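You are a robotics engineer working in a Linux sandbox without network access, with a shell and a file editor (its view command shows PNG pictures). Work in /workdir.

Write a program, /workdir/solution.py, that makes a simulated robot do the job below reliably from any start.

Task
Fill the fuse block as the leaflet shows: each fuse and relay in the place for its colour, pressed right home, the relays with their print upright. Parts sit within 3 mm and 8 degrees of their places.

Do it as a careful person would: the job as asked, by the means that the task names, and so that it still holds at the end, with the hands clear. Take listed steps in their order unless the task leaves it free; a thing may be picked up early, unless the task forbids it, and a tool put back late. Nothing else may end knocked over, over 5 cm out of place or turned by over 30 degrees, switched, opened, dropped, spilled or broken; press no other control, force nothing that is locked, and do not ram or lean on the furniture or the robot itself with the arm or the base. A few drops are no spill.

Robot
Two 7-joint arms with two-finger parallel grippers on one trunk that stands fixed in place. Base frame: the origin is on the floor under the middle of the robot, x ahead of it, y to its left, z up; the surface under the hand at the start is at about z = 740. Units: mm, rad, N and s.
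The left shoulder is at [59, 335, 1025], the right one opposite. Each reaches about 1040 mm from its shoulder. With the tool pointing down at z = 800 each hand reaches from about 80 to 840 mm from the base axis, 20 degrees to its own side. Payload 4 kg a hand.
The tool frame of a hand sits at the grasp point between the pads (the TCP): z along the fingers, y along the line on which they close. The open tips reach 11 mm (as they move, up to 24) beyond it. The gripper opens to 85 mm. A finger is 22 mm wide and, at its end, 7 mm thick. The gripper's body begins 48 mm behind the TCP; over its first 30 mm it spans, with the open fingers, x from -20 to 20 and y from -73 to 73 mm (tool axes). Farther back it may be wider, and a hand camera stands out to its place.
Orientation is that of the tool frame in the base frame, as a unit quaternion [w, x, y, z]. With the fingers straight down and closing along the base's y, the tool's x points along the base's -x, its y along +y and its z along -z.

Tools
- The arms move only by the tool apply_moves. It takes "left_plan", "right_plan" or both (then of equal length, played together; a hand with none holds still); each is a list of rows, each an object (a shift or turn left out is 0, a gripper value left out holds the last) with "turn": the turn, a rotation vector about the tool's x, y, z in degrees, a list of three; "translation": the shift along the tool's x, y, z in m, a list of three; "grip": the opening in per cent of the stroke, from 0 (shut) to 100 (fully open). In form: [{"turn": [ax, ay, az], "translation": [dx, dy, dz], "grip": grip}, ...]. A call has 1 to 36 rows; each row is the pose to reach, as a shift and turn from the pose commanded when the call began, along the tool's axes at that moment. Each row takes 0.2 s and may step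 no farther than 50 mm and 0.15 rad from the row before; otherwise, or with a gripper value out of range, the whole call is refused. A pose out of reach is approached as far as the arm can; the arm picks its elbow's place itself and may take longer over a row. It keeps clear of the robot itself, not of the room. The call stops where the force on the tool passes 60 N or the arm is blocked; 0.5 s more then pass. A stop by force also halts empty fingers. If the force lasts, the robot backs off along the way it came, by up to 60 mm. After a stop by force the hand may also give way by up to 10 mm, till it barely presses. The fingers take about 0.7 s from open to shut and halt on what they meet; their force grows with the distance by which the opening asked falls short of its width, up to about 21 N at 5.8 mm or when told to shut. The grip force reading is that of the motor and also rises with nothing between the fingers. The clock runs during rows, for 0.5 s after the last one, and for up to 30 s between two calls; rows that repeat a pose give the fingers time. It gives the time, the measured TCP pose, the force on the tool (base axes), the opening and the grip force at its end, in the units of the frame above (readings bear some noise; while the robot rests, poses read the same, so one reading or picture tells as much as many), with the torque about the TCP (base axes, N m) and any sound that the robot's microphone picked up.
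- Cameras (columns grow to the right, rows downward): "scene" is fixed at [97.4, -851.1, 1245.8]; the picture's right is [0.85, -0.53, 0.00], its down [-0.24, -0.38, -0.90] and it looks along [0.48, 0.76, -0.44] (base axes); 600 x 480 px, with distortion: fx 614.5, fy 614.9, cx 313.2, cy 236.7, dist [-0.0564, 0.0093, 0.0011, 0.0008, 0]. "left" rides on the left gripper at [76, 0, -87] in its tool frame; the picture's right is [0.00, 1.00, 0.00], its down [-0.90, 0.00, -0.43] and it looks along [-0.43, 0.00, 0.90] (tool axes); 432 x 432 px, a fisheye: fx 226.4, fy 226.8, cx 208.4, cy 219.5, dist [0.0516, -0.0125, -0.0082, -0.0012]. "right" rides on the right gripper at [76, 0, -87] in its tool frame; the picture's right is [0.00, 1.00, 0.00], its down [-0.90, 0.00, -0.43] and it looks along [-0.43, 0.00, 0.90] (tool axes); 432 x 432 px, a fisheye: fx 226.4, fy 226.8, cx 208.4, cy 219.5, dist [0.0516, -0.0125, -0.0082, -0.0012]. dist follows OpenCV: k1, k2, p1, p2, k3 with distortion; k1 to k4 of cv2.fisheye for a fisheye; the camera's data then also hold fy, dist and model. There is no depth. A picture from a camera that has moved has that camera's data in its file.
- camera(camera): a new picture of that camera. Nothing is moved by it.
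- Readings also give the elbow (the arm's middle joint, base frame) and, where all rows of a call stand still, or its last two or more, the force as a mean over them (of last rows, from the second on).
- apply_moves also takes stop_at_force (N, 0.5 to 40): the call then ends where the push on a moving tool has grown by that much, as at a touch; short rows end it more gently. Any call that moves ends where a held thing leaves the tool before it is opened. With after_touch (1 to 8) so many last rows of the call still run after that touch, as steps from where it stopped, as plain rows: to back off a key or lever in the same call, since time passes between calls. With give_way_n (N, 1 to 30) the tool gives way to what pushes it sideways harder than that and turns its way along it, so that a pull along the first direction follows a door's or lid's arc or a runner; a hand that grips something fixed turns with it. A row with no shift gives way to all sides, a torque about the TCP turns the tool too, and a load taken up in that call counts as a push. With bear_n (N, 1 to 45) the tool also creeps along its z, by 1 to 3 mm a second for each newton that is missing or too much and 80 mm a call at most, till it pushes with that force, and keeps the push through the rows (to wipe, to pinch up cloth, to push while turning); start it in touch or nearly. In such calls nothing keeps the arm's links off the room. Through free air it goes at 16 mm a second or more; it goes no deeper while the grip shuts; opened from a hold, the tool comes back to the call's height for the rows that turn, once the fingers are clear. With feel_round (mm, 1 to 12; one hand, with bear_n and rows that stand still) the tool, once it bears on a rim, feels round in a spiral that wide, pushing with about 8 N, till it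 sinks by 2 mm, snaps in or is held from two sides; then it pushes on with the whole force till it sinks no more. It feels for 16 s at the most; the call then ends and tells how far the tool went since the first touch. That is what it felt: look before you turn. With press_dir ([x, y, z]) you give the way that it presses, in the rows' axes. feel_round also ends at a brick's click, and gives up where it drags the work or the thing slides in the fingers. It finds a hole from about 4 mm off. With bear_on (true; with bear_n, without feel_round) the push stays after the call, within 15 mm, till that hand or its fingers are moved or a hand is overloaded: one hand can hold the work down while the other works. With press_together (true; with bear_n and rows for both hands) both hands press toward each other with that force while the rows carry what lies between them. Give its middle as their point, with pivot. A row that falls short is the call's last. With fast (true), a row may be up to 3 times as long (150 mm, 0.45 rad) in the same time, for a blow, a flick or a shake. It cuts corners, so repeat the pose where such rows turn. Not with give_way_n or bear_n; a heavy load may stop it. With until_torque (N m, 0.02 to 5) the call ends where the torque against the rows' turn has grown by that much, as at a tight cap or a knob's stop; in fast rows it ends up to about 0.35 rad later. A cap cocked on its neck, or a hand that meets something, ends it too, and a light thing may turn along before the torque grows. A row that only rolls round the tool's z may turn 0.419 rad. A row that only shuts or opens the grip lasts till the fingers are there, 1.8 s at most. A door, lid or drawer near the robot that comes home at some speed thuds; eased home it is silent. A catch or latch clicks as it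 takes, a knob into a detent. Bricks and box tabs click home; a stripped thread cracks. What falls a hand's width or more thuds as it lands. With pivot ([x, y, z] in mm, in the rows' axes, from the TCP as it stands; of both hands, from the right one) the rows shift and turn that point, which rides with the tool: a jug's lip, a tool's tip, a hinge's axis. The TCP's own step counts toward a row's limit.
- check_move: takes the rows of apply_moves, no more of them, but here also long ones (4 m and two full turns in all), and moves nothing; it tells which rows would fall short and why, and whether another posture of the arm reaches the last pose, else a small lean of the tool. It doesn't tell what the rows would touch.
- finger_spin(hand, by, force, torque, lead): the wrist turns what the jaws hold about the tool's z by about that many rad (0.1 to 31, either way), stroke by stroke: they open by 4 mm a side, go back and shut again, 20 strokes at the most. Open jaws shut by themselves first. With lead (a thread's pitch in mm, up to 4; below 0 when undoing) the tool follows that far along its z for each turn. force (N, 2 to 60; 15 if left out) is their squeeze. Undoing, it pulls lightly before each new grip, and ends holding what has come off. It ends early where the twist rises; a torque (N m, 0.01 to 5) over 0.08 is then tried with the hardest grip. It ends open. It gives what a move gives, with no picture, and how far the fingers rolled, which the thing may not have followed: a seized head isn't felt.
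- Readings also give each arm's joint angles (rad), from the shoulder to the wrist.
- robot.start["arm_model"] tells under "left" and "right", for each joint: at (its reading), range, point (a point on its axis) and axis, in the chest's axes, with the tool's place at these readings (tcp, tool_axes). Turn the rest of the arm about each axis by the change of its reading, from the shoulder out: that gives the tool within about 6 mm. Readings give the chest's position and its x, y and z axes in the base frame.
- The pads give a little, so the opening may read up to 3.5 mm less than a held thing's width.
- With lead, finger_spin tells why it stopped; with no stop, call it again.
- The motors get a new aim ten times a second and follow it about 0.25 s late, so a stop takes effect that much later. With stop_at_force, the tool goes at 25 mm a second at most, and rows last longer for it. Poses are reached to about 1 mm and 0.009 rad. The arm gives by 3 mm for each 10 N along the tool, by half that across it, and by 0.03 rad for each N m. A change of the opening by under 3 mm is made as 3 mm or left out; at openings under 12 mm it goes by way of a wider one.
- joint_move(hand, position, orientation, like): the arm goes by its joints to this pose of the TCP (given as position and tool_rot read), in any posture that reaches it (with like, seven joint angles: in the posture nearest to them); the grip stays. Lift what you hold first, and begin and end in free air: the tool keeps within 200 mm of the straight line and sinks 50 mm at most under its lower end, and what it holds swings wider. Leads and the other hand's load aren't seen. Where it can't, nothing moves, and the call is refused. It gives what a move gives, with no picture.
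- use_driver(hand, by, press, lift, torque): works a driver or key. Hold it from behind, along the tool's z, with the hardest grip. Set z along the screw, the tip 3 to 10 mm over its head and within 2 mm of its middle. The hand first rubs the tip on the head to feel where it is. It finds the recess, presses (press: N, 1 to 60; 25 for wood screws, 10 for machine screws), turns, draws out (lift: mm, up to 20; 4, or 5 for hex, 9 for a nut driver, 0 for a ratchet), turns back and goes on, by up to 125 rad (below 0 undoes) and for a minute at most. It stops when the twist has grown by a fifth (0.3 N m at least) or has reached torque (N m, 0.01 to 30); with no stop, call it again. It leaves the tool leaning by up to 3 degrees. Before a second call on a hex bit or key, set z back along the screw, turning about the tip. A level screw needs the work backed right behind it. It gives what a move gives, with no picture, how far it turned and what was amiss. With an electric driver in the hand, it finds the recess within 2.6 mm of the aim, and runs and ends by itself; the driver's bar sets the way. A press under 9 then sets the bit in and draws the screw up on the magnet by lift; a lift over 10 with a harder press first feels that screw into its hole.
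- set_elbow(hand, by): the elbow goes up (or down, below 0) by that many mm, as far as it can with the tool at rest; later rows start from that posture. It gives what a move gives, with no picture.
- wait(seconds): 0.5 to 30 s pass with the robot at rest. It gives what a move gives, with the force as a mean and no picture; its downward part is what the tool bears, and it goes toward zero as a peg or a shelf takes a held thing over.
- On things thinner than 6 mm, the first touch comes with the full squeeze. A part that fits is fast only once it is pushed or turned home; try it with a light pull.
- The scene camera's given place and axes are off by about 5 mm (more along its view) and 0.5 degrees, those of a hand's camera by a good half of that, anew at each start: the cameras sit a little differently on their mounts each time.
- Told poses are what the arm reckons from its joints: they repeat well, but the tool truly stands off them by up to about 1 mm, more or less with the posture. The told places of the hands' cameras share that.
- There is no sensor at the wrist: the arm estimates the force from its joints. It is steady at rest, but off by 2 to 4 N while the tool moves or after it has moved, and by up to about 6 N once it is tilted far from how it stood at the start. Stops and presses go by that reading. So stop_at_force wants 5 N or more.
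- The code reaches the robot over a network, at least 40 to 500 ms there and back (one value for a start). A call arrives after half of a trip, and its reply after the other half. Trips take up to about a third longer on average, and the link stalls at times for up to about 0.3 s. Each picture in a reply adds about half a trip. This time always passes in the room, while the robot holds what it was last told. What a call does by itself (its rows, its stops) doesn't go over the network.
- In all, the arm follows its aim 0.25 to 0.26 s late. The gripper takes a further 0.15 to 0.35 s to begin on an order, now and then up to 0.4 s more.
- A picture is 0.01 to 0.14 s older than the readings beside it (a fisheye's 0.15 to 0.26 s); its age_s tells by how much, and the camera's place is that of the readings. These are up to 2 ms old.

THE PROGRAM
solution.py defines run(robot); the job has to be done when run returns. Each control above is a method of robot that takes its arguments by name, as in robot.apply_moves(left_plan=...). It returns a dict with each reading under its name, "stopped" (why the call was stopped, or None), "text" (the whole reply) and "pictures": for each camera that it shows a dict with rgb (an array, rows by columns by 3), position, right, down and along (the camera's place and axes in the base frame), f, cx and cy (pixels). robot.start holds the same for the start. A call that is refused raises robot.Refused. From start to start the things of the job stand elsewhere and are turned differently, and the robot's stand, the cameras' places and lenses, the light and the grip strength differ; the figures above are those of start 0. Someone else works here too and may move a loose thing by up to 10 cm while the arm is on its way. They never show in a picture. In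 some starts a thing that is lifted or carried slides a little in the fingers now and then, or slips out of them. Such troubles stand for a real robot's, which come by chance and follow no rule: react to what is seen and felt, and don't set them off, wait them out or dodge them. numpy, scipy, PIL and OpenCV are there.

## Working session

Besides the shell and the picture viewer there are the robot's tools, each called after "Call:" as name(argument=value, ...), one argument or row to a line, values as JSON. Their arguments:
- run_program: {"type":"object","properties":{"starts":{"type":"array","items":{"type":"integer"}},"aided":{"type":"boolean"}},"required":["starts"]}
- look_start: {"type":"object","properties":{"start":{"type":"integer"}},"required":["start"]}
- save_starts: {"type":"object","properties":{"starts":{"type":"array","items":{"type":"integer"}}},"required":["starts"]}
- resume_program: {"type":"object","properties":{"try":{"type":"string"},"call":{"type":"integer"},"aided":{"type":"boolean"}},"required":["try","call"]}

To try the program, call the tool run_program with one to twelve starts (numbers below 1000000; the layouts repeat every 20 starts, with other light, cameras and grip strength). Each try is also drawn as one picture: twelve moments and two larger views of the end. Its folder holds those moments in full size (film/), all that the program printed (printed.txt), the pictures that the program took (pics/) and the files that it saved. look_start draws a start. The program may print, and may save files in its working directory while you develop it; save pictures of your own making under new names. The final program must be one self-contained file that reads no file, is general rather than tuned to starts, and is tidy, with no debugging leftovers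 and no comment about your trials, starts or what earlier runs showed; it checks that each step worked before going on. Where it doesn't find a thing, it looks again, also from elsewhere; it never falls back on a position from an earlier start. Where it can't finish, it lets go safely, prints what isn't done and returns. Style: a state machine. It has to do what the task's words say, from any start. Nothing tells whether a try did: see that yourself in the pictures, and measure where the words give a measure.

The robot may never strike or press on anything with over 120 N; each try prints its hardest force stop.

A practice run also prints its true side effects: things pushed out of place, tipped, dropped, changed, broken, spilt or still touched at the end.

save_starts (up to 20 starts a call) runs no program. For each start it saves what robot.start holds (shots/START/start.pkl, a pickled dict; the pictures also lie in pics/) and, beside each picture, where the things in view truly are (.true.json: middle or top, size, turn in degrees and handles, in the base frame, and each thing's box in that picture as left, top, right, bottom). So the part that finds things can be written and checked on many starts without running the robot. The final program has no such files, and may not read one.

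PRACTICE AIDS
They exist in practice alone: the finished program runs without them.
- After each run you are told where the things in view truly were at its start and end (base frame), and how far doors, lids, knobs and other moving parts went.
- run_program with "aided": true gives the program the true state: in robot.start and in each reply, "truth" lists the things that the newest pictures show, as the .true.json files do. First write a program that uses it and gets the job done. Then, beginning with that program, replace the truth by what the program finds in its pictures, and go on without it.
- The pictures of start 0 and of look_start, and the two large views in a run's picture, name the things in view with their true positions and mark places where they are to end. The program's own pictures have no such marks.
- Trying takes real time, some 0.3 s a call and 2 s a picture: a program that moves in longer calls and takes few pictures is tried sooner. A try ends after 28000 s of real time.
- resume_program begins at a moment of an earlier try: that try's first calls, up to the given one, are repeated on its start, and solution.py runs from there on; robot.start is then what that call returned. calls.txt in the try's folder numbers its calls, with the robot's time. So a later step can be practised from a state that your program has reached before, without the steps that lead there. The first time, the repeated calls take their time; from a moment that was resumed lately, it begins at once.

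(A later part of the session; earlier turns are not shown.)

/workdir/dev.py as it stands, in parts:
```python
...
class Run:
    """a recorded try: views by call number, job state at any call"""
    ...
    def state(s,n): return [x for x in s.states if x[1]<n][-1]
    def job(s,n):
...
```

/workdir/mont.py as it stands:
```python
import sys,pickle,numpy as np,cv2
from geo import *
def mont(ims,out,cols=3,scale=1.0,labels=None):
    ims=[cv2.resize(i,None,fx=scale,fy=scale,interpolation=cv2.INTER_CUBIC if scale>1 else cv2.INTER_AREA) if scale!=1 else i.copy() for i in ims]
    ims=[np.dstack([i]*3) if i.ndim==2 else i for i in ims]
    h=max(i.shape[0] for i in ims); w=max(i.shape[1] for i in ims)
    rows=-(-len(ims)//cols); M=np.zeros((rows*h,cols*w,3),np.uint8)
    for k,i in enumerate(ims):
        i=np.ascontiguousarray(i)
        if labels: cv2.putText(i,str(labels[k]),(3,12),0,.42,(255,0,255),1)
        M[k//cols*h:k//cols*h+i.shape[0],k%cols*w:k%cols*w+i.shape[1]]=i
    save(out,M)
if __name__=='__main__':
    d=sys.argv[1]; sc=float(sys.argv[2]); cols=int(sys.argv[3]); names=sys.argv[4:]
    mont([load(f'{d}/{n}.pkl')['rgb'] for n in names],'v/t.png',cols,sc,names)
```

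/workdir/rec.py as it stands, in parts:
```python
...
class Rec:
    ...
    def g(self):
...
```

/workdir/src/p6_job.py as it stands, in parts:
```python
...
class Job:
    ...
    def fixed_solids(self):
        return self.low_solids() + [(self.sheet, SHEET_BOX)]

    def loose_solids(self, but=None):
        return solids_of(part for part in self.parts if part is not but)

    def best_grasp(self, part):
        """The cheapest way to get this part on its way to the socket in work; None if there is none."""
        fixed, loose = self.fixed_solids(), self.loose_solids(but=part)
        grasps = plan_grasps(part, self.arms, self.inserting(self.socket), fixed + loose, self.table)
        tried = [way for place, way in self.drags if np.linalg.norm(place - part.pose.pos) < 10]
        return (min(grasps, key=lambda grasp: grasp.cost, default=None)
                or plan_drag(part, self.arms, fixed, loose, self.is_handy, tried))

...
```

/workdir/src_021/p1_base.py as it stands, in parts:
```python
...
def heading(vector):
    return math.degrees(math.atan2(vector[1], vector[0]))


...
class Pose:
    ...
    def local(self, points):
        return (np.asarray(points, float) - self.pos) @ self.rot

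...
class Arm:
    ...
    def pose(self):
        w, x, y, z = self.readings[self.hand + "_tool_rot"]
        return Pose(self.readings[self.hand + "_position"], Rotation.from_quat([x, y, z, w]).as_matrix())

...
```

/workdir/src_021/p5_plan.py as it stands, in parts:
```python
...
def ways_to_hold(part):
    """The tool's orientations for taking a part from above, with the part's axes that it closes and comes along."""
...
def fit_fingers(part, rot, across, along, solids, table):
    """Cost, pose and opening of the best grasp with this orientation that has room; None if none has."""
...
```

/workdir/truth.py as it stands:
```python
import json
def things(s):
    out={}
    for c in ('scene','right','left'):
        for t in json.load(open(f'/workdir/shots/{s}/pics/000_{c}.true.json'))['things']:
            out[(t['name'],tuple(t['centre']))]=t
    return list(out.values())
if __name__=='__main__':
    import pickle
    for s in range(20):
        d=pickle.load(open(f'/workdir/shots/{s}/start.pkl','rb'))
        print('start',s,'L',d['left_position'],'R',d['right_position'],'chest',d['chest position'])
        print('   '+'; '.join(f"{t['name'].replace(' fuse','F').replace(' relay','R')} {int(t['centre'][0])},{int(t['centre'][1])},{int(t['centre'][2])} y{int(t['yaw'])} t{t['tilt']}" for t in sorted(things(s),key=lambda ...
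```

```bash
cd /workdir && cat src/p3_vision.py
```

```text
# ------------------------------------------------------------------ colours and edges

FUSE_HUES = {"yellow": 50.0, "green": 135.0, "orange": 22.0, "red": 0.0, "blue": 220.0}
RELAY_COLOURS = ("grey", "white")
TABLE_COLOUR = np.float32([1.06, 1.0, 0.88])


def kind_of(colour):
    return "relay" if colour in RELAY_COLOURS else "fuse"


def ramp(values, start, end):
    """0 at start, 1 at end and beyond."""
    return np.clip((values - start) / (end - start), 0, 1)


def blurred(image, sigma):
    return cv2.GaussianBlur(image, (0, 0), sigma)


def tint_of(colours):
    """Red and blue against green, as logarithms."""
    logs = np.log(np.asarray(colours, np.float32) + 2)
    return logs[..., ::2] - logs[..., 1:2]


def table_tint(views, block):
    """The tint that the bare table has in these views, all of one camera."""
    points = plane_grid(block * Pose([0, 0, -BLOCK_HEIGHT]), (-210, -90), (-400, 400), 5.0)
    return np.median(np.vstack([tint_of(values[seen]) for values, seen in (view.sample(points) for view in views)]), 0)


def picked(image, columns, rows):
    """An image's values at a grid of pixel places."""
    return cv2.remap(image, np.asarray(columns, np.float32), np.asarray(rows, np.float32), cv2.INTER_LINEAR)


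class Sight:
    """What a view shows: how like each colour every pixel is, and which way its edges run.

    Its maps are kept as small whole numbers, since a survey holds dozens of sights.
    """

    def __init__(self, view, tint, block):
        self.view = view
        on_block = view.silhouette(block(surface_points(BLOCK_BOXES[0], 30.0)))
        image = view.rgb.astype(np.float32)
        balanced = self._balance(blurred(image, 0.6), tint, (view.clear > 0) & ~on_block)
        self.percent = {name: cv2.convertScaleAbs(values * view.clear, alpha=100)
                        for name, values in self._likeness(balanced, on_block).items()}
        sharp = 1000 * self._edges(image) * view.clear[..., None]
        self.edges_per_mille = [blurred(sharp, 0.7).astype(np.int16), blurred(2 * sharp, 1.8).astype(np.int16)]

    @staticmethod
    def _balance(image, tint, off_block):
        """The picture in the light that falls on the table nearby."""
        table = (np.linalg.norm(tint_of(image) - tint, axis=-1) < 0.07) & off_block
        usual = np.exp([tint[0], 0, tint[1]]) * (np.median(image[table, 1]) if table.sum() > 500 else 130.0)
        weight = (table & (image[..., 1] > 0.5 * usual[1])).astype(np.float32)[..., None]
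        small = blurred(cv2.resize(np.dstack([image * weight, weight]), None, fx=0.25, fy=0.25,
                                   interpolation=cv2.INTER_AREA), 5)
        light = (small[..., :3] + 0.02 * usual) / (small[..., 3:] + 0.02)
        return image / cv2.resize(light.astype(np.float32), image.shape[1::-1]) * TABLE_COLOUR

    @staticmethod
    def _likeness(balanced, on_block):
        hue, saturation, value = cv2.split(cv2.cvtColor(balanced, cv2.COLOR_RGB2HSV))
        lit = ramp(value, 0.12, 0.25)

        def near(wanted, spread):
            return ramp(np.abs(wrap(hue - wanted)), 1.6 * spread, spread)

        # Glare makes colours pale but bright, and overexposure turns yellow greenish.
        vivid = saturation * np.maximum(value, 1)
        like = {name: near(FUSE_HUES[name], spread) * ramp(vivid, least, least + 0.15) * lit
                for name, spread, least in (("green", 25, 0.2), ("red", 8, 0.25), ("blue", 20, 0.2))}
        like["yellow"] = ramp(hue, 37, 42) * ramp(hue, 78, 70) * ramp(vivid, 0.33, 0.48) * lit
        like["orange"] = near(FUSE_HUES["orange"], 8) * ramp(saturation + 0.3 * value, 0.8, 0.95) * ramp(value, 0.3, 0.5)
        like["wood"] = near(27, 9) * ramp(saturation, 0.2, 0.3) * (1 - like["orange"])
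        like["metal"] = ramp(saturation, 0.14, 0.08)
        like["grey"] = (ramp(saturation, 0.13, 0.07) * ramp(value, 1.3, 1.1)
                        * ramp(value - np.float32(0.3) * on_block, 0.25, 0.45))
        like["white"] = ramp(saturation, 0.17, 0.11) * ramp(value, 1.05, 1.2)
        like["bright"] = balanced.mean(-1)
        return like

    @staticmethod
    def _edges(image):
        """Edge strength against its surroundings, as a vector at twice the gradient's angle."""
        bright = image.mean(-1, keepdims=True)
        channels = blurred(2.5 * image - 1.5 * bright, 0.6) / (blurred(bright, 3)[..., None] + 15)
        dx, dy = (cv2.Scharr(channels, cv2.CV_32F, *order) / 32 for order in ((1, 0), (0, 1)))
        energy = (dx * dx + dy * dy).mean(-1)
        doubled = np.dstack([(dx * dx - dy * dy).mean(-1), 2 * (dx * dy).mean(-1)])
        return doubled / np.sqrt((energy + 1e-8) * (blurred(energy, 2.5) + 0.015 ** 2))[..., None]

    def like(self, colour, columns, rows):
        return picked(self.percent[colour], columns, rows) / np.float32(100)

    def around(self, colour, point):
        """How like the colour the picture is in a ring just outside a part at this point."""
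        radius = 26 * self.view.focal[0] / np.linalg.norm(point - self.view.camera.pos)
        ring = self.view.project(point) + radius * np.array([level(turn)[:2] for turn in range(0, 360, 15)])
        return float(self.like(colour, *ring.T).mean())

    def shows(self, point, slant=1.0):
        """Whether the point is in plain sight, at no more than this slant from below the camera."""
        way = point - self.view.camera.pos
        return math.hypot(*way[:2]) < -slant * way[2] and bool(self.view.sample(point[None, None])[1][0, 0])


# ------------------------------------------------------------------ models

class Model:
    """A thing made of boxes and flat metal pins. The first box is its body, which is coloured and hides what is behind."""

    def __init__(self, boxes, spacing=3.0, pins=()):
        self.boxes = [np.array(box, float) for box in (*boxes, *pins)]
        self.body = self.boxes[0]
        self.pin_box = np.array([np.min(pins, (0, 2)), np.max(pins, (0, 2))]).T if pins else None
        self.outline = np.vstack([corners(box) for box in self.boxes])
        samples = []
        for box in self.boxes:
            for axis in np.flatnonzero(box[:, 1] > box[:, 0]):
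                count = math.ceil(np.ptp(box[axis]) / spacing)
                marks = [sorted(set(ends)) for ends in box]
                marks[axis] = np.linspace(*box[axis], 2 * count + 1)[1::2]
                samples += [(*point, *np.eye(3)[axis] * np.ptp(box[axis]) / count) for point in itertools.product(*marks)]
        samples = np.unique(np.round(samples, 2), axis=0).astype(np.float32)
        self.points, along = samples[:, :3], samples[:, 3:]
        self.inside = corners([low + (high - low) * np.array([0.12, 0.5, 0.88]) for low, high in self.body])
        self.metal = np.array([np.mean(pin, 1) + (0, 0, shift) for pin in pins for shift in (-1, 3)]).reshape(-1, 3)
        self.samples = [np.float32([*points.T, np.ones(len(points))])
                        for points in (self.points, self.points + along / 4, self.inside, self.metal)]

    def hidden(self, points, eyes):
        """For each eye and point (in the model's frame), whether the body stands between them."""
        enter, leave = np.float32(0), np.float32(np.inf)
        for eye, point, ends in zip(np.float32(eyes.T), np.float32(points.T), np.float32(self.body + (0.3, -0.3))):
            way = eye[:, None] - point + 1e-6
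            low, high = (ends[0] - point) / way, (ends[1] - point) / way
            enter, leave = np.maximum(enter, np.minimum(low, high)), np.minimum(leave, np.maximum(low, high))
        return enter < leave

    def evidence(self, colour, sights, places, rots, coarse=False):
        """For many poses at once: the length of edge found, the length in sight, and how well the colours fit."""
        found, shown, paint, metal = np.zeros((4, len(places)))
        for sight in sights:
            view = sight.view
            carries = np.dstack([view.camera.rot.T @ rots, view.camera.local(places)]).astype(np.float32)
            starts, ends, inside, pins = (view.through_lens(*carries.transpose(1, 0, 2) @ points) for points in self.samples)
            eyes = np.einsum("nji,nj->ni", rots, view.camera.pos - places)
            du, dv = ends[0] - starts[0], ends[1] - starts[1]
            squared = du * du + dv * dv + 1e-6
            edges = picked(sight.edges_per_mille[coarse], *starts)
            weight = np.sqrt(squared) * (picked(view.clear, *starts) & ~self.hidden(self.points, eyes))
            millimetres = 4 * np.linalg.norm(eyes, axis=1) / view.focal[0]
            match = (edges[..., 0] * (dv * dv - du * du) - edges[..., 1] * (2 * du * dv)) / squared
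            found += millimetres * (weight * match).sum(1) / 1000
            shown += millimetres * weight.sum(1)
            paint += sight.like(colour, *inside).mean(1)
            if len(self.metal):
                metal += ((sight.like("metal", *pins) - 0.4) * ~self.hidden(self.metal, eyes)).mean(1)
        return np.array([found, shown, paint, metal]) / len(sights)

    def score(self, colour, sights, places, rots, coarse=False):
        found, shown, paint, metal = self.evidence(colour, sights, places, rots, coarse)
        return (found - 0.25 * shown) / (2 * np.ptp(self.body, 1).sum()) + paint + 0.15 * metal


def plates(middles, z_range):
    """Flat pins, each given as its middle's x and y and its sizes along them."""
    return [((x - size_x / 2, x + size_x / 2), (y - size_y / 2, y + size_y / 2), z_range)
            for x, y, size_x, size_y in middles]


# A part's frame lies in the middle of its body, with z toward the pins. In its socket x points to the far row.
PARTS = {"fuse": Model([((-14.5, 14.5), (-4, 4), (-10.8, 10.8))],
                       pins=plates([(-8.1, 0, 8, 0), (8.1, 0, 8, 0)], (10.8, 23.6))),
         "relay": Model([((-14, 14), (-14, 14), (-12.6, 12.6))],
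                        pins=plates([(0, -8.4, 6.3, 0), (0, 8.4, 6.3, 0), (-8.4, 0, 6.3, 0), (8.4, 0, 0, 6.3)], (12.6, 24.4)))}
STANDS = [Model([((-length, length), (-26, 26), (0, 21))]
                + [((-length, length), (y, y), (21, 21)) for y in rails], spacing=6.0)
          for length, rails in ((92, (-13, -3.3, 3.3, 13)), (62, (-12.5, 12.5)))]


def moved_by(pose, moves):
    """Places and orientations after each move: a shift (mm) and a turn (degrees) in the base frame, about the pose's own place."""
    return pose.pos + moves[:, :3], Rotation.from_rotvec(moves[:, 3:], degrees=True).as_matrix() @ pose.rot


def climb(score, pose, steps, rounds=14):
    """The best pose near this one and its score, by trying ever finer mixtures of the steps, which are moves."""
    random = np.random.default_rng(0)
    steps = np.asarray(steps, float)
    tries, size, best = 12 * len(steps), 1.0, -math.inf
    for _ in range(rounds):
        amounts = random.normal(size=(tries, len(steps))) * (random.random((tries, len(steps))) < 0.6)
        amounts[0] = 0
        places, rots = moved_by(pose, size * amounts @ steps)
        scores = score(places, rots)
        top = int(np.argmax(scores))
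        pose, best = Pose(places[top], rots[top]), scores[top]
        size *= 0.6 if top == 0 else 0.9
    return pose, float(best)


SLIDING = np.diag([1.5, 1.5, 0, 0, 0, 4.0])[[0, 1, 5]]
FREE = np.diag([1.0, 1.0, 1.5, 5.0, 5.0, 3.0])


def nearest_sights(sights, point, count=6):
    """The sights that show this point best."""
    showing = [sight for sight in sights if sight.shows(point, 1.1)]
    return sorted(showing, key=lambda sight: np.linalg.norm(sight.view.camera.pos - point))[:count]


def likeness_from_above(sights, points, colours):
    """Mean likeness to each colour on a level grid, over the sights that look steeply onto it."""
    total = np.zeros((*points.shape[:2], len(colours)), np.float32)
    weights = np.full(points.shape[:2], 0.3, np.float32)
    for sight in sights:
        camera = sight.view.camera.pos
        radius = camera[2] - points[0, 0, 2]
        weight = ramp(np.hypot(*(points - camera)[..., :2].transpose(2, 0, 1)), 1.1 * radius, 0.7 * radius)
        if not weight.any():
            continue
        window = ndimage.find_objects((weight > 0).astype(int))[0]
        pixels = cv2.split(np.float32(sight.view.project(points[window])))
        weight = weight[window] * picked(sight.view.clear, *pixels)
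        weights[window] += weight
        total[window] += weight[..., None] * np.dstack([sight.like(name, *pixels) for name in colours])
    return total / weights[..., None]


def find_stands(sights, area):
    """Model and pose of each wooden stand in an area, a level grid on the table at a 2 mm step."""
    wood = likeness_from_above(sights, area + (0, 0, 14), ["wood"])[..., 0] - 0.35
    guesses = []
    for model, yaw in itertools.product(STANDS, range(0, 180, 6)):
        local = np.abs(Pose(rot=about("z", yaw)).local(plane_grid(Pose(), (-112, 112), (-112, 112), 2.0)))
        outside = (local[..., :2] - model.body[:2, 1]).max(-1)
        kernel = np.select([outside < 0, outside < 12], [1 / (outside < 0).sum(), -0.4 / (outside < 0).sum()])
        fit = cv2.filter2D(wood, -1, kernel.astype(np.float32), borderType=cv2.BORDER_REPLICATE)
        for cell in np.argwhere((fit > 0.25) & (fit == cv2.dilate(fit, np.ones((25, 25))))):
            guesses.append((fit[tuple(cell)] * model.body[0, 1] ** 0.3, model, Pose(area[tuple(cell)], about("z", yaw))))
    stands = []
    for _, model, pose in sorted(guesses, key=lambda guess: -guess[0]):
        if any(box_distance(other.local(pose(model.inside * (0.6, 0, 1))), taken.body).min() < 5 for taken, other in stands):
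            continue
        seeing = nearest_sights(sights, pose.pos, 8)
        if seeing:
            stands.append(fit_stand(model, pose, seeing))
    return stands


def fit_stand(model, pose, sights):
    """Model and pose of the stand that lies about here; its edges tell which of the two kinds it is."""
    def settled(model, pose, size):
        return climb(lambda places, rots: model.score("wood", sights, places, rots, size > 1), pose,
                     SLIDING * (1, 1, 1, 1, 1, 0.3) * size, 8)[0]

    pose = settled(model, pose, 1.5)
    places = pose(np.outer(np.arange(-40, 41, 2), (1, 0, 0)))
    found, shown = np.array([each.evidence("wood", sights, places, np.tile(pose.rot, (len(places), 1, 1)))[:2]
                             for each in STANDS]).transpose(1, 0, 2)
    kind, index = np.unravel_index(np.argmax(found - 0.25 * shown), found.shape)
    return STANDS[kind], settled(STANDS[kind], Pose(places[index], pose.rot), 0.5)


# ------------------------------------------------------------------ loose parts

PINS_DOWN = np.diag([1.0, -1.0, -1.0])
PINS_AHEAD = np.array([[0.0, 0, 1], [1, 0, 0], [0, 1, 0]])
# The ways in which a part can rest: its orientation, the turn after which it looks the same, and its least height.
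# A fuse stays upright only in a stand or a socket.
ATTITUDES = {"fuse": [(about("y", 3) @ PINS_AHEAD, 360, 4.3), (PINS_DOWN, 180, 31.6),
                      (PINS_AHEAD @ about("z", 90), 360, 14.5), (np.eye(3), 180, 10.8)],
             "relay": [(PINS_AHEAD, 360, 14.0), (PINS_DOWN, 90, 24.4), (np.eye(3), 90, 12.6)]}
LEANS = [(turned_onto(up, UP), 360, 12.0) for up in ((0, 1, 1), (0, 1, -1), (1, 0, 1), (1, 0, -1), (1, 1, 0), (1, -1, 0))]
LEAST_SCORE = {"fuse": 0.65, "relay": 0.85}
SURE_SCORE = 1.15


class Part:
    """A loose fuse or relay, as last seen."""

    def __init__(self, colour, pose, score=0.0):
        self.colour, self.kind, self.pose, self.score = colour, kind_of(colour), pose, score
        self.model = PARTS[self.kind]
        self.size = np.ptp(self.model.body, 1)

    def __str__(self):
        return f"{self.colour} {self.kind}"

    @property
    def pins(self):
        return self.pose.rot[:, 2]


def fit_part(colour, sights, place, table, attitudes, spread):
    """The likeliest ways in which a part of this colour could lie about here, in one of these attitudes."""
    model, guesses = PARTS[kind_of(colour)], []
    shifts = np.arange(-spread, spread + 1, 3.0)
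    for attitude, period, least in attitudes:
        heights = table + least + np.arange(0, 62, 4.5)
        near = (heights > place[2] - 8 - model.body[1, 1]) & (heights < place[2] + 9)
        heights = np.union1d(heights[near][:4], heights[:1])
        for sector in range(0, period, 90):
            poses = corners([place[0] + shifts, place[1] + shifts, heights, range(sector, sector + 90, 15)])
            rots = Rotation.from_euler("z", poses[:, 3:], degrees=True).as_matrix() @ attitude
            scores = model.score(colour, sights[:4], poses[:, :3], rots, coarse=True)
            top = np.argmax(scores)
            guesses.append((scores[top], Pose(poses[top, :3], rots[top])))
    guesses = sorted(guesses, key=lambda guess: -guess[0])[:6]
    return [refine_part(Part(colour, pose), sights, table) for _, pose in guesses]


def best_loose(parts, seats):
    """The most convincing of these parts that isn't one that is home in one of the seats; None if there is none."""
    loose = [part for part in parts if all(np.linalg.norm(part.pose.pos - seat) > 8 for seat in seats)]
    return max(loose, key=lambda part: part.score, default=None)


def at_rest(part):
    """The orientation nearest to a part's own in which it can rest, and its middle's height over what it rests on."""
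    attitude, _, least = max(ATTITUDES[part.kind], key=lambda way: np.abs(way[0][2]) @ np.abs(part.pose.rot[2]))
    up = np.abs(attitude[2]) * np.sign(part.pose.rot[2] + 1e-9)
    if part.kind == "fuse" and abs(up[1]) > 0.9:
        up[2] = attitude[2, 2]
    return turned_onto(part.pose.rot @ up, UP) @ part.pose.rot, part.model.body[2, 1] if up[2] > 0.9 else least


def refine_part(part, sights, table):
    """The same part, fitted closely. It may lean or lie raised only where the pictures clearly say so."""
    def score(places, rots, coarse=False):
        sunk = table - places[:, 2] - (rots[:, 2] @ part.model.outline.T).min(1)
        return part.model.score(part.colour, sights, places, rots, coarse) - 0.05 * (sunk - 0.5).clip(0)

    pose, _ = climb(lambda places, rots: score(places, rots, True), part.pose, FREE * 1.3, 5)
    leaning, best = climb(score, pose, FREE * 0.7, 9)
    rot, least = at_rest(Part(part.colour, leaning))
    pose, level_best = climb(score, Pose(leaning.pos, rot), FREE[[0, 1, 2, 5]] * 0.6, 6)
    if level_best < best - 0.2 and turn_between(pose, leaning) > 5:
        pose, level_best = leaning, best
    if leaning.pos[2] < table + least + 8:
        ray = leaning.pos - np.mean([sight.view.camera.pos for sight in sights], 0)
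        lowered = Pose(leaning.pos + ray * (table + least - leaning.pos[2]) / ray[2], rot)
        lying, lying_best = climb(score, lowered, SLIDING * 0.5, 6)
        if lying_best > level_best - 0.25:
            pose = lying
    return Part(part.colour, pose, best - 0.8 * np.mean([sight.around(part.colour, pose.pos) for sight in sights]))


def confirm_part(part, sights, table, seats):
    """The part as these sights show it, at or close to its known place; None if the last doesn't show it there."""
    seen = best_loose([refine_part(part, sights, table)], seats)
    for attitudes in (ATTITUDES[part.kind], LEANS):
        anew = best_loose(fit_part(part.colour, sights, part.pose.pos, table, attitudes, 9), seats)
        if anew and (not seen or anew.score > seen.score + 0.12):
            seen = anew
    if not seen or seen.score < np.clip(0.6 * part.score, LEAST_SCORE[part.kind], SURE_SCORE):
        return None
    return seen if part.model.score(part.colour, sights[-1:], seen.pose.pos[None], seen.pose.rot[None])[0] > 0.3 else None


def fit_held(part, tool, held, sights):
    """A held part's pose in the tool's frame. It stays as reckoned unless it has clearly slid or turned between the pads."""
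    reckoned = tool * held

    def score(places, rots, coarse=False):
        slid = np.linalg.norm(places - reckoned.pos, axis=1)
        return part.model.score(part.colour, sights, places, rots, coarse) - 0.01 * slid

    x, y, z = tool.rot.T
    steps = np.array([[*x, 0, 0, 0], [*z, 0, 0, 0], [0, 0, 0, *3 * y], [*0.3 * y, 0, 0, 0]])
    _, unmoved = climb(score, reckoned, 0.4 * steps, 4)
    fits = []
    for sector in range(0, 120, 30):
        moves = corners([range(-9, 10, 3), range(-9, 13, 3), range(sector - 15, sector + 15, 5)]) @ steps[:3]
        places, rots = moved_by(reckoned, moves)
        top = np.argmax(score(places, rots, True))
        pose, _ = climb(lambda places, rots: score(places, rots, True), Pose(places[top], rots[top]), 1.5 * steps, 5)
        pose, best = climb(score, pose, 0.7 * steps, 10)
        fits.append((best - 0.2 * (turn_between(pose, reckoned) > 45), pose))
    best, pose = max(fits, key=lambda fit: fit[0])
    note("held", round(unmoved, 2), [round(fit[0], 2) for fit in fits])
    if best < unmoved + 0.15:
        return held
    moved = tool.inverse() * pose
    return Pose(moved.pos * (1, 0, 1), moved.rot)


def find_roll(part, pose, sights, doubt):
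    """By how much a relay's pose must be turned about its pins for them to match the sights.

    The pose as given is put at a disadvantage by the doubt.
    """
    scores = [climb(lambda places, rots: part.model.score(part.colour, sights, places, rots),
                    pose * Pose(rot=about("z", roll)), np.eye(6)[:3], 6)[1] for roll in range(0, 360, 90)]
    note("rolls", np.round(np.array(scores) * 100))
    return 90 * int(np.argmax(np.subtract(scores, (doubt, 0, 0, 0))))


def is_seated(part, sight, block, socket):
    """Whether the sight shows the part's body in its place, and not the empty socket."""
    body = Model([part.model.body])
    _, score = climb(lambda places, rots: body.score(part.colour, [sight], places, rots), part.pose, np.eye(6)[:2], 6)
    note("seated", socket, round(score, 2))
    return score > 0.75 and not sight_sockets(sight.view, block, [socket], 4)


def relay_colour(part, sights):
    """Grey or white, by how bright the relay's upper face is against the table."""
    face = plane_grid(Pose(part.pose.pos + UP * 13), (-8, 8), (-8, 8), 4.0)
    values = [np.median(sight.like("bright", *sight.view.project(face).T)) for sight in sights]
    return "white" if np.median(values) > 1.24 else "grey"


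def find_parts(sights, area, wanted_area, counts, seats, doubted):
    """What looks like loose parts in an area, with the colours to be counted. At doubted places it scores less."""
    found = []
    for colour, place, _ in sorted(colour_spots(sights, area, wanted_area, list(counts)), key=lambda spot: -spot[2]):
        seeing = nearest_sights(sights, place)
        sure = [part for part in found if part.score > SURE_SCORE]
        if (len(seeing) >= 2 and sum(part.colour == colour for part in sure) < counts[colour]
                and all(box_distance(part.pose.local(place), part.model.body) > 3 for part in sure)):
            part = best_loose(fit_part(colour, seeing, place, area[0, 0, 2], ATTITUDES[kind_of(colour)], 6), seats)
            if not part:
                continue
            part.score -= 0.3 * sum(math.dist(part.pose.pos[:2], other[:2]) < 15 for other in doubted)
            if part.kind == "relay" and all(each in counts for each in RELAY_COLOURS):
                part.colour = relay_colour(part, seeing)
            found.append(part)
    return found


def best_parts(candidates, counts):
    """The most convincing of these parts: one at each place, and of each colour no more than its count."""
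    parts = []
    for part in sorted(candidates, key=lambda part: -part.score):
        if (part.score > LEAST_SCORE[part.kind]
                and sum(other.colour == part.colour for other in parts) < counts[part.colour]
                and all(np.linalg.norm(other.pose.pos - part.pose.pos) > 9 for other in parts)):
            parts.append(part)
    return parts


def colour_spots(sights, area, wanted_area, colours):
    """Places in space over an area (a level grid on the table, at a 2 mm step) that look like each colour."""
    best, best_height = np.zeros((2, *area.shape[:2], len(colours)), np.float32)
    for height in range(4, 76, 7):
        layer = likeness_from_above(sights, area + UP * height, colours)
        layer = (blurred(layer, 3.5) - blurred(layer, 14)).reshape(best.shape) * wanted_area[..., None]
        best_height[layer > best] = height
        best = np.maximum(best, layer)
    spots = []
    for colour, like, heights in zip(colours, cv2.split(best), cv2.split(best_height)):
        cells = np.argwhere((like > 0.17) & (like == cv2.dilate(like, np.ones((15, 15)))))
        for cell in sorted(map(tuple, cells), key=lambda cell: -like[cell])[:6]:
            spots.append((colour, area[cell] + UP * heights[cell], like[cell]))
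    return spots
```

```bash
cd /workdir && cat t55.py && cat dev.py | head -80 && cat st.sh && cat build.sh && ./st.sh runs/021_start15 600 760 | head -60
```

```text
from dev import *
r=Run(sys.argv[1])
for n in map(int,sys.argv[2:]):
    j=r.job(n+1); p=j.part
    print(n,r.state(n+1)[0],p,p.pose.pos,p.pins,'block',j.block.local(p.pose.pos),'sheet',j.sheet.local(p.pose.pos))
    for q in j.parts:
        if q is not p and np.linalg.norm(q.pose.pos-p.pose.pos)<70: print('  near',q,q.pose.pos,q.pins,round(q.score,2))
    print('  stands',[(STANDS.index(m),s.pos.round().tolist(),round(heading(s.rot[:,0]))) for m,s in j.stands])
    for rot,a,b in ways_to_hold(p):
        f=fit_fingers(p,rot,a,b,j.fixed_solids()+j.loose_solids(but=p),j.table); print('  way',round(heading(rot[:,0])),a,b,f and (round(f[0],1),f[1].pos,f[2]))
    g=j.best_grasp(p); print('  best',g and (g[:3],g.tool.pos,g.tool.rot[:,2],len(g.shifts)))
import pickle,glob,sys,time,os
import numpy as np, cv2
np.set_printoptions(precision=2,suppress=True,linewidth=200)
def note(*a): pass
exec(''.join(open(f).read() for f in sorted(glob.glob('/workdir/src/p*.py'))))
from mont import mont
from geo import save
from truth import things
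def start(s):
    d=pickle.load(open(f'/workdir/shots/{s}/start.pkl','rb'))
    arms={h:Arm(None,h,d) for h in HANDS}
    return d,arms,{h:View(d['pictures'][h],arms[h]) for h in HANDS}
from PIL import Image
def runlog(folder):
    log=pickle.load(open(f'{folder}/log.pkl','rb'))
    files=sorted(f for f in glob.glob(f'{folder}/pics/*.png') if not os.path.basename(f).startswith('000_'))
    files.sort(key=lambda f:int(os.path.basename(f).split('_')[0]))
    k=0
    for c in log[0][2]['pictures']:
        log[0][2]['pictures'][c]['rgb']=np.array(Image.open(f'{folder}/pics/000_{c}.png').convert('RGB'))
    for name,kw,r in log[1:]:
        if name=='camera':
            r['pictures'][kw['camera']]['rgb']=np.array(Image.open(files[k]).convert('RGB')); k+=1
    return log
def runviews(folder):
    log=runlog(folder); R=dict(log[0][2]); arms={h:Arm(None,h,R) for h in HANDS}; V=[]
    for n,(name,kw,r) in enumerate(log):
        if name=='camera' and kw['camera']!='scene':
            v=View(r['pictures'][kw['camera']],arms[kw['camera']]); v.truth=r.get('truth'); v.call=n; V.append(v)
        else: R.update(r)
    return V
def folder(s): return f'/workdir/runs/{"010" if s<10 else "011"}_start{s}'
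def survey(s):
    V=runviews(folder(s)); c=pickle.load(open('/workdir/calib.pkl','rb'))[s]
    for v in V: v.correct(c[v.hand][2])
    return V,{h:Pose(c[h][0],c[h][1]) for h in HANDS}
def gam(im,g=.7): return (255*(np.clip(im,0,255)/255.)**g).astype('uint8')
COL=dict(table=(210,180,140),wood=(139,69,19),yellow=(220,190,0),green=(0,150,0),orange=(255,120,0),red=(255,0,0),blue=(0,0,255),grey=(0,0,0),white=(0,200,200))
def scatter(D,xr,yr,tick,size=520):
    im=np.full((size,size,3),255,'uint8')
    fx=lambda x:int((x-xr[0])/(xr[1]-xr[0])*size); fy=lambda y:int(size-(y-yr[0])/(yr[1]-yr[0])*size)
    for t in np.arange(-40,40)*tick:
        cv2.line(im,(fx(t),0),(fx(t),size),(220,)*3); cv2.line(im,(0,fy(t)),(size,fy(t)),(220,)*3)
        cv2.putText(im,f'{t:.1f}',(fx(t),size-3),0,.35,(0,0,0)); cv2.putText(im,f'{t:.1f}',(0,fy(t)),0,.35,(0,0,0))
    for k,(x,y) in D.items():
        for a,b in zip(x,y): cv2.circle(im,(fx(a),fy(b)),1,COL.get(k,(255,0,255)),-1)
    return im
def unplain(x,arms=None):
    if isinstance(x,tuple) and x and isinstance(x[0],str):
        if x[0]=='Pose': return Pose(x[1],x[2])
        if x[0]=='Part': return Part(x[1],unplain(x[2]),x[3])
        if x[0]=='Stand': return STANDS[x[1]]
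        if x[0]=='Arm': return arms[x[1]] if arms else x[1]
        if x[0]=='Grasp': return Grasp(*[unplain(v) for v in x[1:]])
    if isinstance(x,list) and x and isinstance(x[0],str) and x[0] in 'LT':
        y=[unplain(v,arms) for v in x[1:]]; return y if x[0]=='L' else tuple(y)
    if isinstance(x,dict): return {k:unplain(v,arms) for k,v in x.items()}
    return x
class Run:
    """a recorded try: views by call number, job state at any call"""
    def __init__(s,f):
        s.f=f if '/' in f else '/workdir/runs/'+f
        s.log=pickle.load(open(s.f+'/log.pkl','rb')); s.states=pickle.load(open(s.f+'/states.pkl','rb'))
        files=[x for x in glob.glob(f'{s.f}/pics/*.png') if not os.path.basename(x).startswith('000_')]
        files.sort(key=lambda x:int(os.path.basename(x).split('_')[0]))
        s.files=dict(zip([n for n,l in enumerate(s.log) if l[0]=='camera'],files))
    def readings(s,n):
        R=dict(s.log[0][2])
        for name,kw,r in s.log[1:n+1]:
            if name!='camera': R.update(r)
        return R
    def state(s,n): return [x for x in s.states if x[1]<n][-1]
    def job(s,n):
        class Rb: pass
        r=Rb(); r.start=s.readings(n); j=Job(r); snap=s.state(n)[2]
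        for k,v in snap.items():
            if k!='arms': setattr(j,k,unplain(v,j.arms))
        for h,(m,aim,t,fr,*mid) in snap['arms'].items(): a=j.arms[h]; a.mount_error,a.table,a.front,a.middle=m,t,fr,(mid or [0])[0]
        if j.part is not None:
            for i,p in enumerate(j.parts):
#!/bin/bash
# st.sh folder from to [pattern]: state lines between two call numbers
awk -v a=$2 -v b=$3 '{ if (match($0,/^   \[[0-9]+\]/)) { n=substr($0,5,RLENGTH-5)+0 } else if (n>=a && n<=b && $1!="choose" && $1!="recover" && $1!="held" && $1!="rolls") print }' /workdir/runs/$1/notes.txt | grep -e "${4:-.}" | sed 's/ t[0-9.]* n/ n/; s/\. / /g; s/\.\]/]/g; s/  */ /g; s/\[ /[/g' | cut -c1-${W:-130}
#!/bin/bash
# usage: [RF=1] [RESUME="'012_start9',129"] [EXP=x2.py] build.sh [sim time limit]   (dev build with recorder);  build.sh final
cd /workdir
if [ "$1" = final ]; then cat src/p*.py > solution.py; else cat src/p*.py rec.py $EXP | sed "s/^LIMIT = .*/LIMIT = ${1:-4000}/; s/^RESUME = .*/RESUME = ${RESUME:-None}/; s/^INJECT = .*/INJECT = ${INJ:-0}/; s/^RELAYS_FIRST = .*/RELAYS_FIRST = ${RF:-0}/" > solution.py; fi
python3 -m py_compile solution.py && wc -l solution.py; python3 -m pyflakes solution.py 2>/dev/null | headawk: fatal: cannot open file `/workdir/runs/runs/021_start15/notes.txt' for reading: No such file or directory
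```

```bash
cd /workdir && cat rec.py && cat src/p2_block.py | head -40
```

```text
# ---- development recorder
import pickle, time, traceback, copy
np.set_printoptions(precision=1, suppress=True, linewidth=200)
def _strip(r):
    r = dict(r)
    if 'pictures' in r:
        r['pictures'] = {c: {k: v for k, v in p.items() if k != 'rgb'} for c, p in r['pictures'].items()}
    if 'went since' not in r.get('text', ''): r.pop('text', None)
    return r
NOTES = []
LIMIT = 420
RESUME = None
RELAYS_FIRST = 0
def note(*a):
    NOTES.append(' '.join(str(x) for x in a))
def _plain(x):
    if isinstance(x, Pose): return ('Pose', x.pos, x.rot)
    if isinstance(x, Part): return ('Part', x.colour, _plain(x.pose), x.score)
    if isinstance(x, Model): return ('Stand', STANDS.index(x))
    if isinstance(x, Arm): return ('Arm', x.hand)
    if isinstance(x, Grasp): return ('Grasp', *[_plain(v) for v in x])
    if isinstance(x, View): return None
    if isinstance(x, (list, tuple)): return ['L' if isinstance(x, list) else 'T'] + [_plain(v) for v in x]
    if isinstance(x, dict): return {k: _plain(v) for k, v in x.items()}
    return x
class Rec:
    def __init__(s, robot):
        s.r = robot; s.Refused = robot.Refused; s.start = robot.start; s.log = [('start', {}, _strip(robot.start))]; s.t = 0; s.n = 0; s.time = 0; s.states = []
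    def __getattr__(s, name):
        def call(**kw):
            t = time.time(); s.n += 1
            try:
                r = getattr(s.r, name)(**kw)
            except s.Refused as e:
                s.log.append((name, kw, {'refused': str(e)})); note(f'   [{s.n}] REFUSED', name, e); raise
            s.t += time.time() - t; s.time = r.get('time', s.time)
            s.log.append((name, kw, _strip(r)))
            if name != 'camera':
                h = kw.get('hand') or ('left' if 'left_plan' in kw else 'right')
                odd = [f'{k}={v}' for k, v in r.items() if not k.startswith(('left', 'right', 'chest', 'stop', 'time', 'text', 'truth', 'pictures'))]
                note(f'   [{s.n}]', name[:5], h[0], len(kw.get(h + '_plan', [])), *[k for k in kw if k in ('bear_n', 'stop_at_force')], 't', r['time'], 'p', r[h + '_position'], 'F', r[h + '_contact_force'], 'op', r[h + '_opening'],
                     'q', [round(x, 2) for x in r[h + '_joint angles']], (r['stopped'] or '')[:130], *odd)
            else:
                note(f'   [{s.n}] camera', kw['camera'])
            return r
        return call
_STATES = 'pass_over find_block calibrate read_leaflet survey search choose approach pick drag lay_down hand_over show inspect insert press verify check_all recover finish'.split()
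def _wrap(name):
    f = getattr(Job, name)
    @functools.wraps(f)
    def g(self):
        snap = {k: _plain(v) for k, v in vars(self).items() if k not in ('readings', 'arms', 'robot')}
        snap['arms'] = {h: (a.mount_error, _plain(a.aim), a.table, a.front, a.middle) for h, a in self.arms.items()}
        if REC.time > LIMIT and name != 'finish': raise RuntimeError('dev time limit')
        REC.states.append((name, REC.n, snap))
        what = ''
        if self.part: what = f'{self.part.colour} s{self.socket} at {self.part.pose.pos} pins {np.round(self.part.pins*10)} sc {self.part.score:.2f}'
        if name in ('approach', 'pick', 'drag'): what += f' {self.grasp.use} {self.grasp.hand} cost {self.grasp.cost:.1f} op {self.grasp.opening} h {heading(self.grasp.tool.rot[:,0]):.0f}'
        if self.holder: what += f' held {self.held.pos} {np.round(self.held.rot[:,2]*57)}'
        note(f'{name} t{REC.time} n{REC.n}', what if name not in ('choose',) else '')
        try:
            return f(self)
        except Trouble as e:
            note('TROUBLE', e); raise
    setattr(Job, name, g)
for _n in _STATES:
    if hasattr(Job, _n): _wrap(_n)
_run = run
def _unplain(x, arms):
    if isinstance(x, tuple) and x and isinstance(x[0], str):
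        if x[0] == 'Pose': return Pose(x[1], x[2])
        if x[0] == 'Part': return Part(x[1], _unplain(x[2], arms), x[3])
        if x[0] == 'Stand': return STANDS[x[1]]
        if x[0] == 'Arm': return arms[x[1]]
        if x[0] == 'Grasp': return Grasp(*[_unplain(v, arms) for v in x[1:]])
    if isinstance(x, list) and x and isinstance(x[0], str) and x[0] in 'LT':
        y = [_unplain(v, arms) for v in x[1:]]; return y if x[0] == 'L' else tuple(y)
    if isinstance(x, dict): return {k: _unplain(v, arms) for k, v in x.items()}
    return x
def resumed(rec):
    folder, n = RESUME
    log = pickle.load(open(f'/workdir/runs/{folder}/log.pkl', 'rb')); states = pickle.load(open(f'/workdir/runs/{folder}/states.pkl', 'rb'))
    R = dict(log[0][2])
    for name, kw, r in log[1:n + 1]:
        if name != 'camera': R.update(r)
    rec.start = R; rec.log = log[:n + 1]; rec.n = n; rec.time = R['time']; rec.states = [x for x in states if x[1] < n]
    name, _, snap = [x for x in states if x[1] == n][0]
    j = Job(rec)
    for k, v in snap.items():
        if k != 'arms' and hasattr(j, k): setattr(j, k, _unplain(v, j.arms))
    for h, (m, aim, t, fr, mid) in snap['arms'].items():
        a = j.arms[h]; a.mount_error, a.aim, a.table, a.front, a.middle = m, _unplain(aim, None), t, fr, mid
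    for p in j.parts:
        if j.part and p.colour == j.part.colour and np.allclose(p.pose.pos, j.part.pose.pos): j.part = p
    return j, name
if RELAYS_FIRST:
    _read = read_leaflet
    def read_leaflet(*a):
        todo = _read(*a)
        return todo and todo[-4:] + todo[:-4]
INJECT = 0
if INJECT:
    # my own practice faults: open the fingers over the block or a stand, or set a relay on its head
    _carry, _move = Job.carry, Arm.move
    _inj = dict(done=set(), job=None, rng=None)
    def carry(self, tool):
        if _inj['rng'] is None: _inj['rng'] = np.random.default_rng(int(abs(self.block.pos.sum()) * 1000) + INJECT)
        rng, arm = _inj['rng'], self.holder
        state = REC.states[-1][0]
        if self.socket not in _inj['done'] and state == 'hand_over' and self.part.kind == 'relay' and rng.random() < 0.3:
            _inj['done'].add(self.socket)
            rot = self.block.rot @ about('x', -SIDE[arm.hand] * 58) @ downward(-90 * SIDE[arm.hand])
            lowest = (np.vstack([self.held(self.part.model.outline), hand_points(40)]) @ rot[2]).min()
            spot = self.block([-135, 0, -34])
            goal = Pose(spot - (rot @ self.held.pos) * (1, 1, 0) - UP * (lowest - 3), rot)
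            _carry(self, goal.shifted(UP * 30)); arm.move(goal); arm.grip(42); arm.draw_back(50)
            note('INJECT on head'); raise Trouble('injected: on its head')
        _inj['job'] = self if self.socket not in _inj['done'] and state in ('insert', 'hand_over', 'show') else None
        try: _carry(self, tool)
        finally: _inj['job'] = None
    def move(self, *goals, **kw):
        j, rng = _inj['job'], _inj['rng']
        if j and self is j.holder and len(goals) > 3:
            solids = [(j.block, BLOCK_BOXES[0])] + [(p, m.body) for m, p in j.stands]
            over = [k for k, g in enumerate(goals) if min(box_distance(p.local((g * j.held).pos)[:2], np.array(b)[:2]) for p, b in solids) < 4]
            over = [k for k in over if k > 1]
            if over and rng.random() < 0.5:
                _inj['done'].add(j.socket); k = over[rng.integers(len(over))]
                _move(self, *goals[:k + 1], **kw); self.grip(self.opening + 10)
                note('INJECT drop at', j.block.local((self.pose * j.held).pos)); raise Trouble('injected: dropped')
        _move(self, *goals, **kw)
    Job.carry, Arm.move = carry, move
def run(robot):
    global REC
    REC = rec = Rec(robot); t = time.time(); c = time.process_time()
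    try:
        if RESUME:
            job, name = resumed(rec)
            if 'experiment' in globals(): experiment(job)
            else:
                job.find_block = getattr(job, name); job.run()
        else:
            _run(rec)
    except Exception as e:
        if 'dev time' not in str(e): print(traceback.format_exc()[-900:]); note(traceback.format_exc())
    finally:
        pickle.dump(rec.log, open('log.pkl', 'wb')); pickle.dump(rec.states, open('states.pkl', 'wb')); open('notes.txt', 'w').write('\n'.join(NOTES))
        pickle.dump(RESUME, open('resume.pkl', 'wb'))
        print('calls', rec.n, 'sim', rec.time, 'real', round(time.time() - t), 'cpu', round(time.process_time() - c))


# ------------------------------------------------------------------ the block

# The block's frame lies in its top face, midway between the rows, with x toward the far row.
BLOCK_HEIGHT = 34.0
BLOCK_BOXES = [((-64, 56), (-140, 140), (-34, 0)), ((-70, 62), (-144, 144), (-34, -29)),
               ((-16, 8), (-167, 167), (-34, -30)), ((-9, 1), (-162, 162), (-34, -26)),
               ((56, 98), (81, 102), (-34, -7))]
SOCKETS = [(kind, np.array([x, y, 0.0])) for x in (-29, 29)
           for kind, columns in (("fuse", (118, 87, 56, 25, -6)), ("relay", (-56, -110))) for y in columns]
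SLOTS = {"fuse": [(-8.1, 0, 9.4, 2.2), (8.1, 0, 9.4, 2.2)],
         "relay": [(0, -8.4, 7.6, 2.2), (0, 8.4, 7.6, 2.2), (-8.4, 0, 7.6, 2.2), (8.4, 0, 2.2, 7.6)]}
SOCKET_SIZE = {"fuse": (33.0, 13.6), "relay": (32.0, 32.0)}


def draw_block(points):
    """Brightness of the empty block's top at these points of its frame."""
    x, y = points[..., 0], points[..., 1]
    image = np.full(x.shape, 55, np.float32)

    def paint(at_x, at_y, size_x, size_y, value):
        image[(np.abs(x - at_x) < size_x / 2) & (np.abs(y - at_y) < size_y / 2)] = value

    for kind, (at_x, at_y, _) in SOCKETS:
        size = np.array(SOCKET_SIZE[kind])
        paint(at_x, at_y, *size, 150)
        paint(at_x, at_y, *(size - 1), 90)
        paint(at_x - 25, at_y, 7, 27, 130)
        for dx, dy, size_x, size_y in SLOTS[kind]:
            paint(at_x + dx, at_y + dy, size_x + 1.2, size_y + 1.2, 130)
            paint(at_x + dx, at_y + dy, size_x, size_y, 15)
    return image


def block_template(pose, x_range, y_range, step, blur):
    fine = 5
    pad = step * (fine - 1) / fine / 2
    image = draw_block(plane_grid(pose, np.add(x_range, (-pad, pad)), np.add(y_range, (-pad, pad)), step / fine))
    image = cv2.resize(image, None, fx=1 / fine, fy=1 / fine, interpolation=cv2.INTER_AREA)
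```

```bash
cd /workdir && export OMP_NUM_THREADS=1 OPENBLAS_NUM_THREADS=1; ./st.sh 021_start15 600 860 | head -40; echo; ./st.sh 021_start14 0 3000 "TROUBLE\|INJECT\|pass_over" | tail -30; echo;  ./st.sh 021_start9 0 3000 "TROUBLE\|INJECT\|pass_over" | tail -20
```

```text
drag n606 red s9 at [459 214.8 744.6] pins [-10 1 -1] sc 2.28 drag left cost 12.2 op 0.0 h -3
approach n610 red s9 at [446 213.9 744.6] pins [-10 1 -1] sc 2.28 pass left cost 1.4 op 41.0 h 177
pick n617 red s9 at [441.4 214.5 744.6] pins [-10 0 -1] sc 2.70 pass left cost 1.4 op 41.0 h 177
hand_over n620 red s9 at [441.4 214.5 744.6] pins [-10 0 -1] sc 2.70 held [-6.3 0 20.1] [57 0 3]
inspect n633 red s9 at [441.4 214.5 744.6] pins [-10 0 -1] sc 2.70 held [0.4 0 19.9] [0 -0 57]
insert n636 red s9 at [441.4 214.5 744.6] pins [-10 0 -1] sc 2.70 held [0.4 0 19.9] [0 -0 57]
INJECT drop at [13.4 46.5 54.3]
TROUBLE injected: dropped
search n647 red s9 at [441.4 214.5 744.6] pins [-10 0 -1] sc 2.70
survey n661 red s9 at [441.4 214.5 744.6] pins [-10 0 -1] sc 2.70
survey n709 red s9 at [441.4 214.5 744.6] pins [-10 0 -1] sc 2.70
survey n771 red s9 at [441.4 214.5 744.6] pins [-10 0 -1] sc 2.70
pass_over n833 red s9 at [441.4 214.5 744.6] pins [-10 0 -1] sc 2.70
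approach n833 blue s1 at [312.4 393.8 744.6] pins [-2 -10 -1] sc 2.20 pass left cost 1.3 op 41.0 h -102
pick n840 blue s1 at [312.2 394.2 744.6] pins [-2 -10 -1] sc 2.67 pass left cost 1.3 op 41.0 h -102
hand_over n843 blue s1 at [312.2 394.2 744.6] pins [-2 -10 -1] sc 2.67 held [-5.7 0 20 ] [57 -0 3]
inspect n855 blue s1 at [312.2 394.2 744.6] pins [-2 -10 -1] sc 2.67 held [0.2 0 20 ] [0 -0 57]
insert n858 blue s1 at [312.2 394.2 744.6] pins [-2 -10 -1] sc 2.67 held [0.2 0 20 ] [0 -0 57]

INJECT drop at [-41.8 3.5 33.8]
TROUBLE injected: dropped
INJECT drop at [-47.5 129 36 ]
TROUBLE injected: dropped
INJECT drop at [-28.4 86.3 54.9]
TROUBLE injected: dropped
TROUBLE the blue fuse wasn't felt
TROUBLE the fingers slid off the blue fuse
INJECT drop at [-113 346.4 8.6]
TROUBLE injected: dropped
INJECT drop at [-20.4 -108 24.5]
TROUBLE injected: dropped
INJECT drop at [-109 -310.7 17.9]
TROUBLE injected: dropped
TROUBLE the fingers met something on their way down
TROUBLE the fingers met something on their way down
TROUBLE the fingers met something on their way down
TROUBLE the fingers met something on their way down
TROUBLE the fingers met something on their way down
TROUBLE the fingers met something on their way down
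TROUBLE the fingers met something on their way down
TROUBLE the fingers met something on their way down
TROUBLE the fingers met something on their way down
TROUBLE the fingers met something on their way down
TROUBLE the fingers met something on their way down
INJECT on head
TROUBLE injected: on its head
INJECT on head
TROUBLE injected: on its head
pass_over n1768 white s8 at [508.7 -31.3 786.7] pins [0 0 -10] sc 1.79

INJECT drop at [-42.3 36.3 54.3]
TROUBLE injected: dropped
INJECT drop at [-57.2 63.6 54.7]
TROUBLE injected: dropped
INJECT drop at [-33.6 315.5 8.8]
TROUBLE injected: dropped
TROUBLE the blue fuse wasn't felt
TROUBLE the blue fuse isn't where it was
TROUBLE the blue fuse isn't where it was
TROUBLE the blue fuse wasn't felt
TROUBLE the fingers slid off the blue fuse
TROUBLE the fingers met something on their way down
TROUBLE the fingers met something on their way down
TROUBLE the fingers met something on their way down
TROUBLE the fingers met something on their way down
TROUBLE the fingers met something on their way down
TROUBLE the fingers met something on their way down
TROUBLE the fingers met something on their way down
TROUBLE the fingers met something on their way down
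TROUBLE the fingers met something on their way down
```

```bash
cd /workdir && export OMP_NUM_THREADS=1 OPENBLAS_NUM_THREADS=1; cat > t57.py <<'E'
from dev import *
r=Run(sys.argv[1]); n=int(sys.argv[2]); col=sys.argv[3]
j=r.job(n+1); print(r.state(n+1)[0], j.socket)
for p in j.parts:
    if p.colour!=col: continue
    print(p,p.pose.pos,p.pins,round(p.score,2),'block',j.block.local(p.pose.pos),'sheet',j.sheet.local(p.pose.pos))
    for rot,a,b in ways_to_hold(p):
        f=fit_fingers(p,rot,a,b,j.fixed_solids()+j.loose_solids(but=p),j.table); print('  way',round(heading(rot[:,0])),a,b,f and (round(f[0],1),f[1].pos,f[2]))
    t=time.time(); g=j.best_grasp(p); print('  best',g and (g[:3],g.tool.pos,g.tool.rot[:,2],len(g.shifts)),round(time.time()-t,1))
print('sheet in block', j.block.local(j.sheet.pos), j.block.rot.T@j.sheet.rot)
E
timeout 200 python3 t57.py 021_start15 661 red; timeout 200 python3 t57.py 021_start15 709 red; for s in 0 1 4 6 9 14 15 18; do python3 - <<E
from dev import *
r=Run('021_start$s'); j=r.job(120); print($s, j.block.local(j.sheet.pos), (j.block.rot.T@j.sheet.rot)[:,0], (j.block.rot.T@j.sheet.rot)[:,2])
E
done
```

```text
survey 9
red fuse [561.37  85.85 744.65] [-1.   -0.07 -0.05] 2.25 block [ 82.87  54.41 -29.7 ] sheet [-2.78 75.23 13.41]
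  way 4 0 1 None
  way -176 0 1 None
  best None 1.1
sheet in block [ 90.08 -21.6  -34.  ] [[ 0.5   0.08 -0.86]
 [-0.04  1.    0.07]
 [ 0.87  0.    0.5 ]]
survey 9
red fuse [561.5   85.1  744.65] [-1.   -0.06 -0.05] 1.85 block [ 83.01  53.66 -29.7 ] sheet [-2.68 74.49 13.25]
  way 3 0 1 None
  way -177 0 1 None
  best None 1.2
sheet in block [ 90.08 -21.6  -34.  ] [[ 0.5   0.08 -0.86]
 [-0.04  1.    0.07]
 [ 0.87  0.    0.5 ]]
0 [ 98.3  -20.35 -34.  ] [ 0.5  -0.01  0.87] [-0.87  0.01  0.5 ]
1 [ 95.51  42.91 -34.  ] [ 0.5  -0.02  0.87] [-0.87  0.03  0.5 ]
4 [108.48  58.81 -34.  ] [ 0.5  -0.02  0.87] [-0.87  0.04  0.5 ]
6 [103.48  -0.01 -34.  ] [0.5  0.01 0.87] [-0.87 -0.02  0.5 ]
9 [ 98.63 -11.62 -34.  ] [ 0.5  -0.    0.87] [-0.87  0.    0.5 ]
14 [107.03  65.42 -34.  ] [ 0.5  -0.03  0.87] [-0.86  0.05  0.5 ]
15 [ 90.08 -21.6  -34.  ] [ 0.5  -0.04  0.87] [-0.86  0.07  0.5 ]
18 [102.07  24.34 -34.  ] [0.5  0.02 0.87] [-0.87 -0.03  0.5 ]
```

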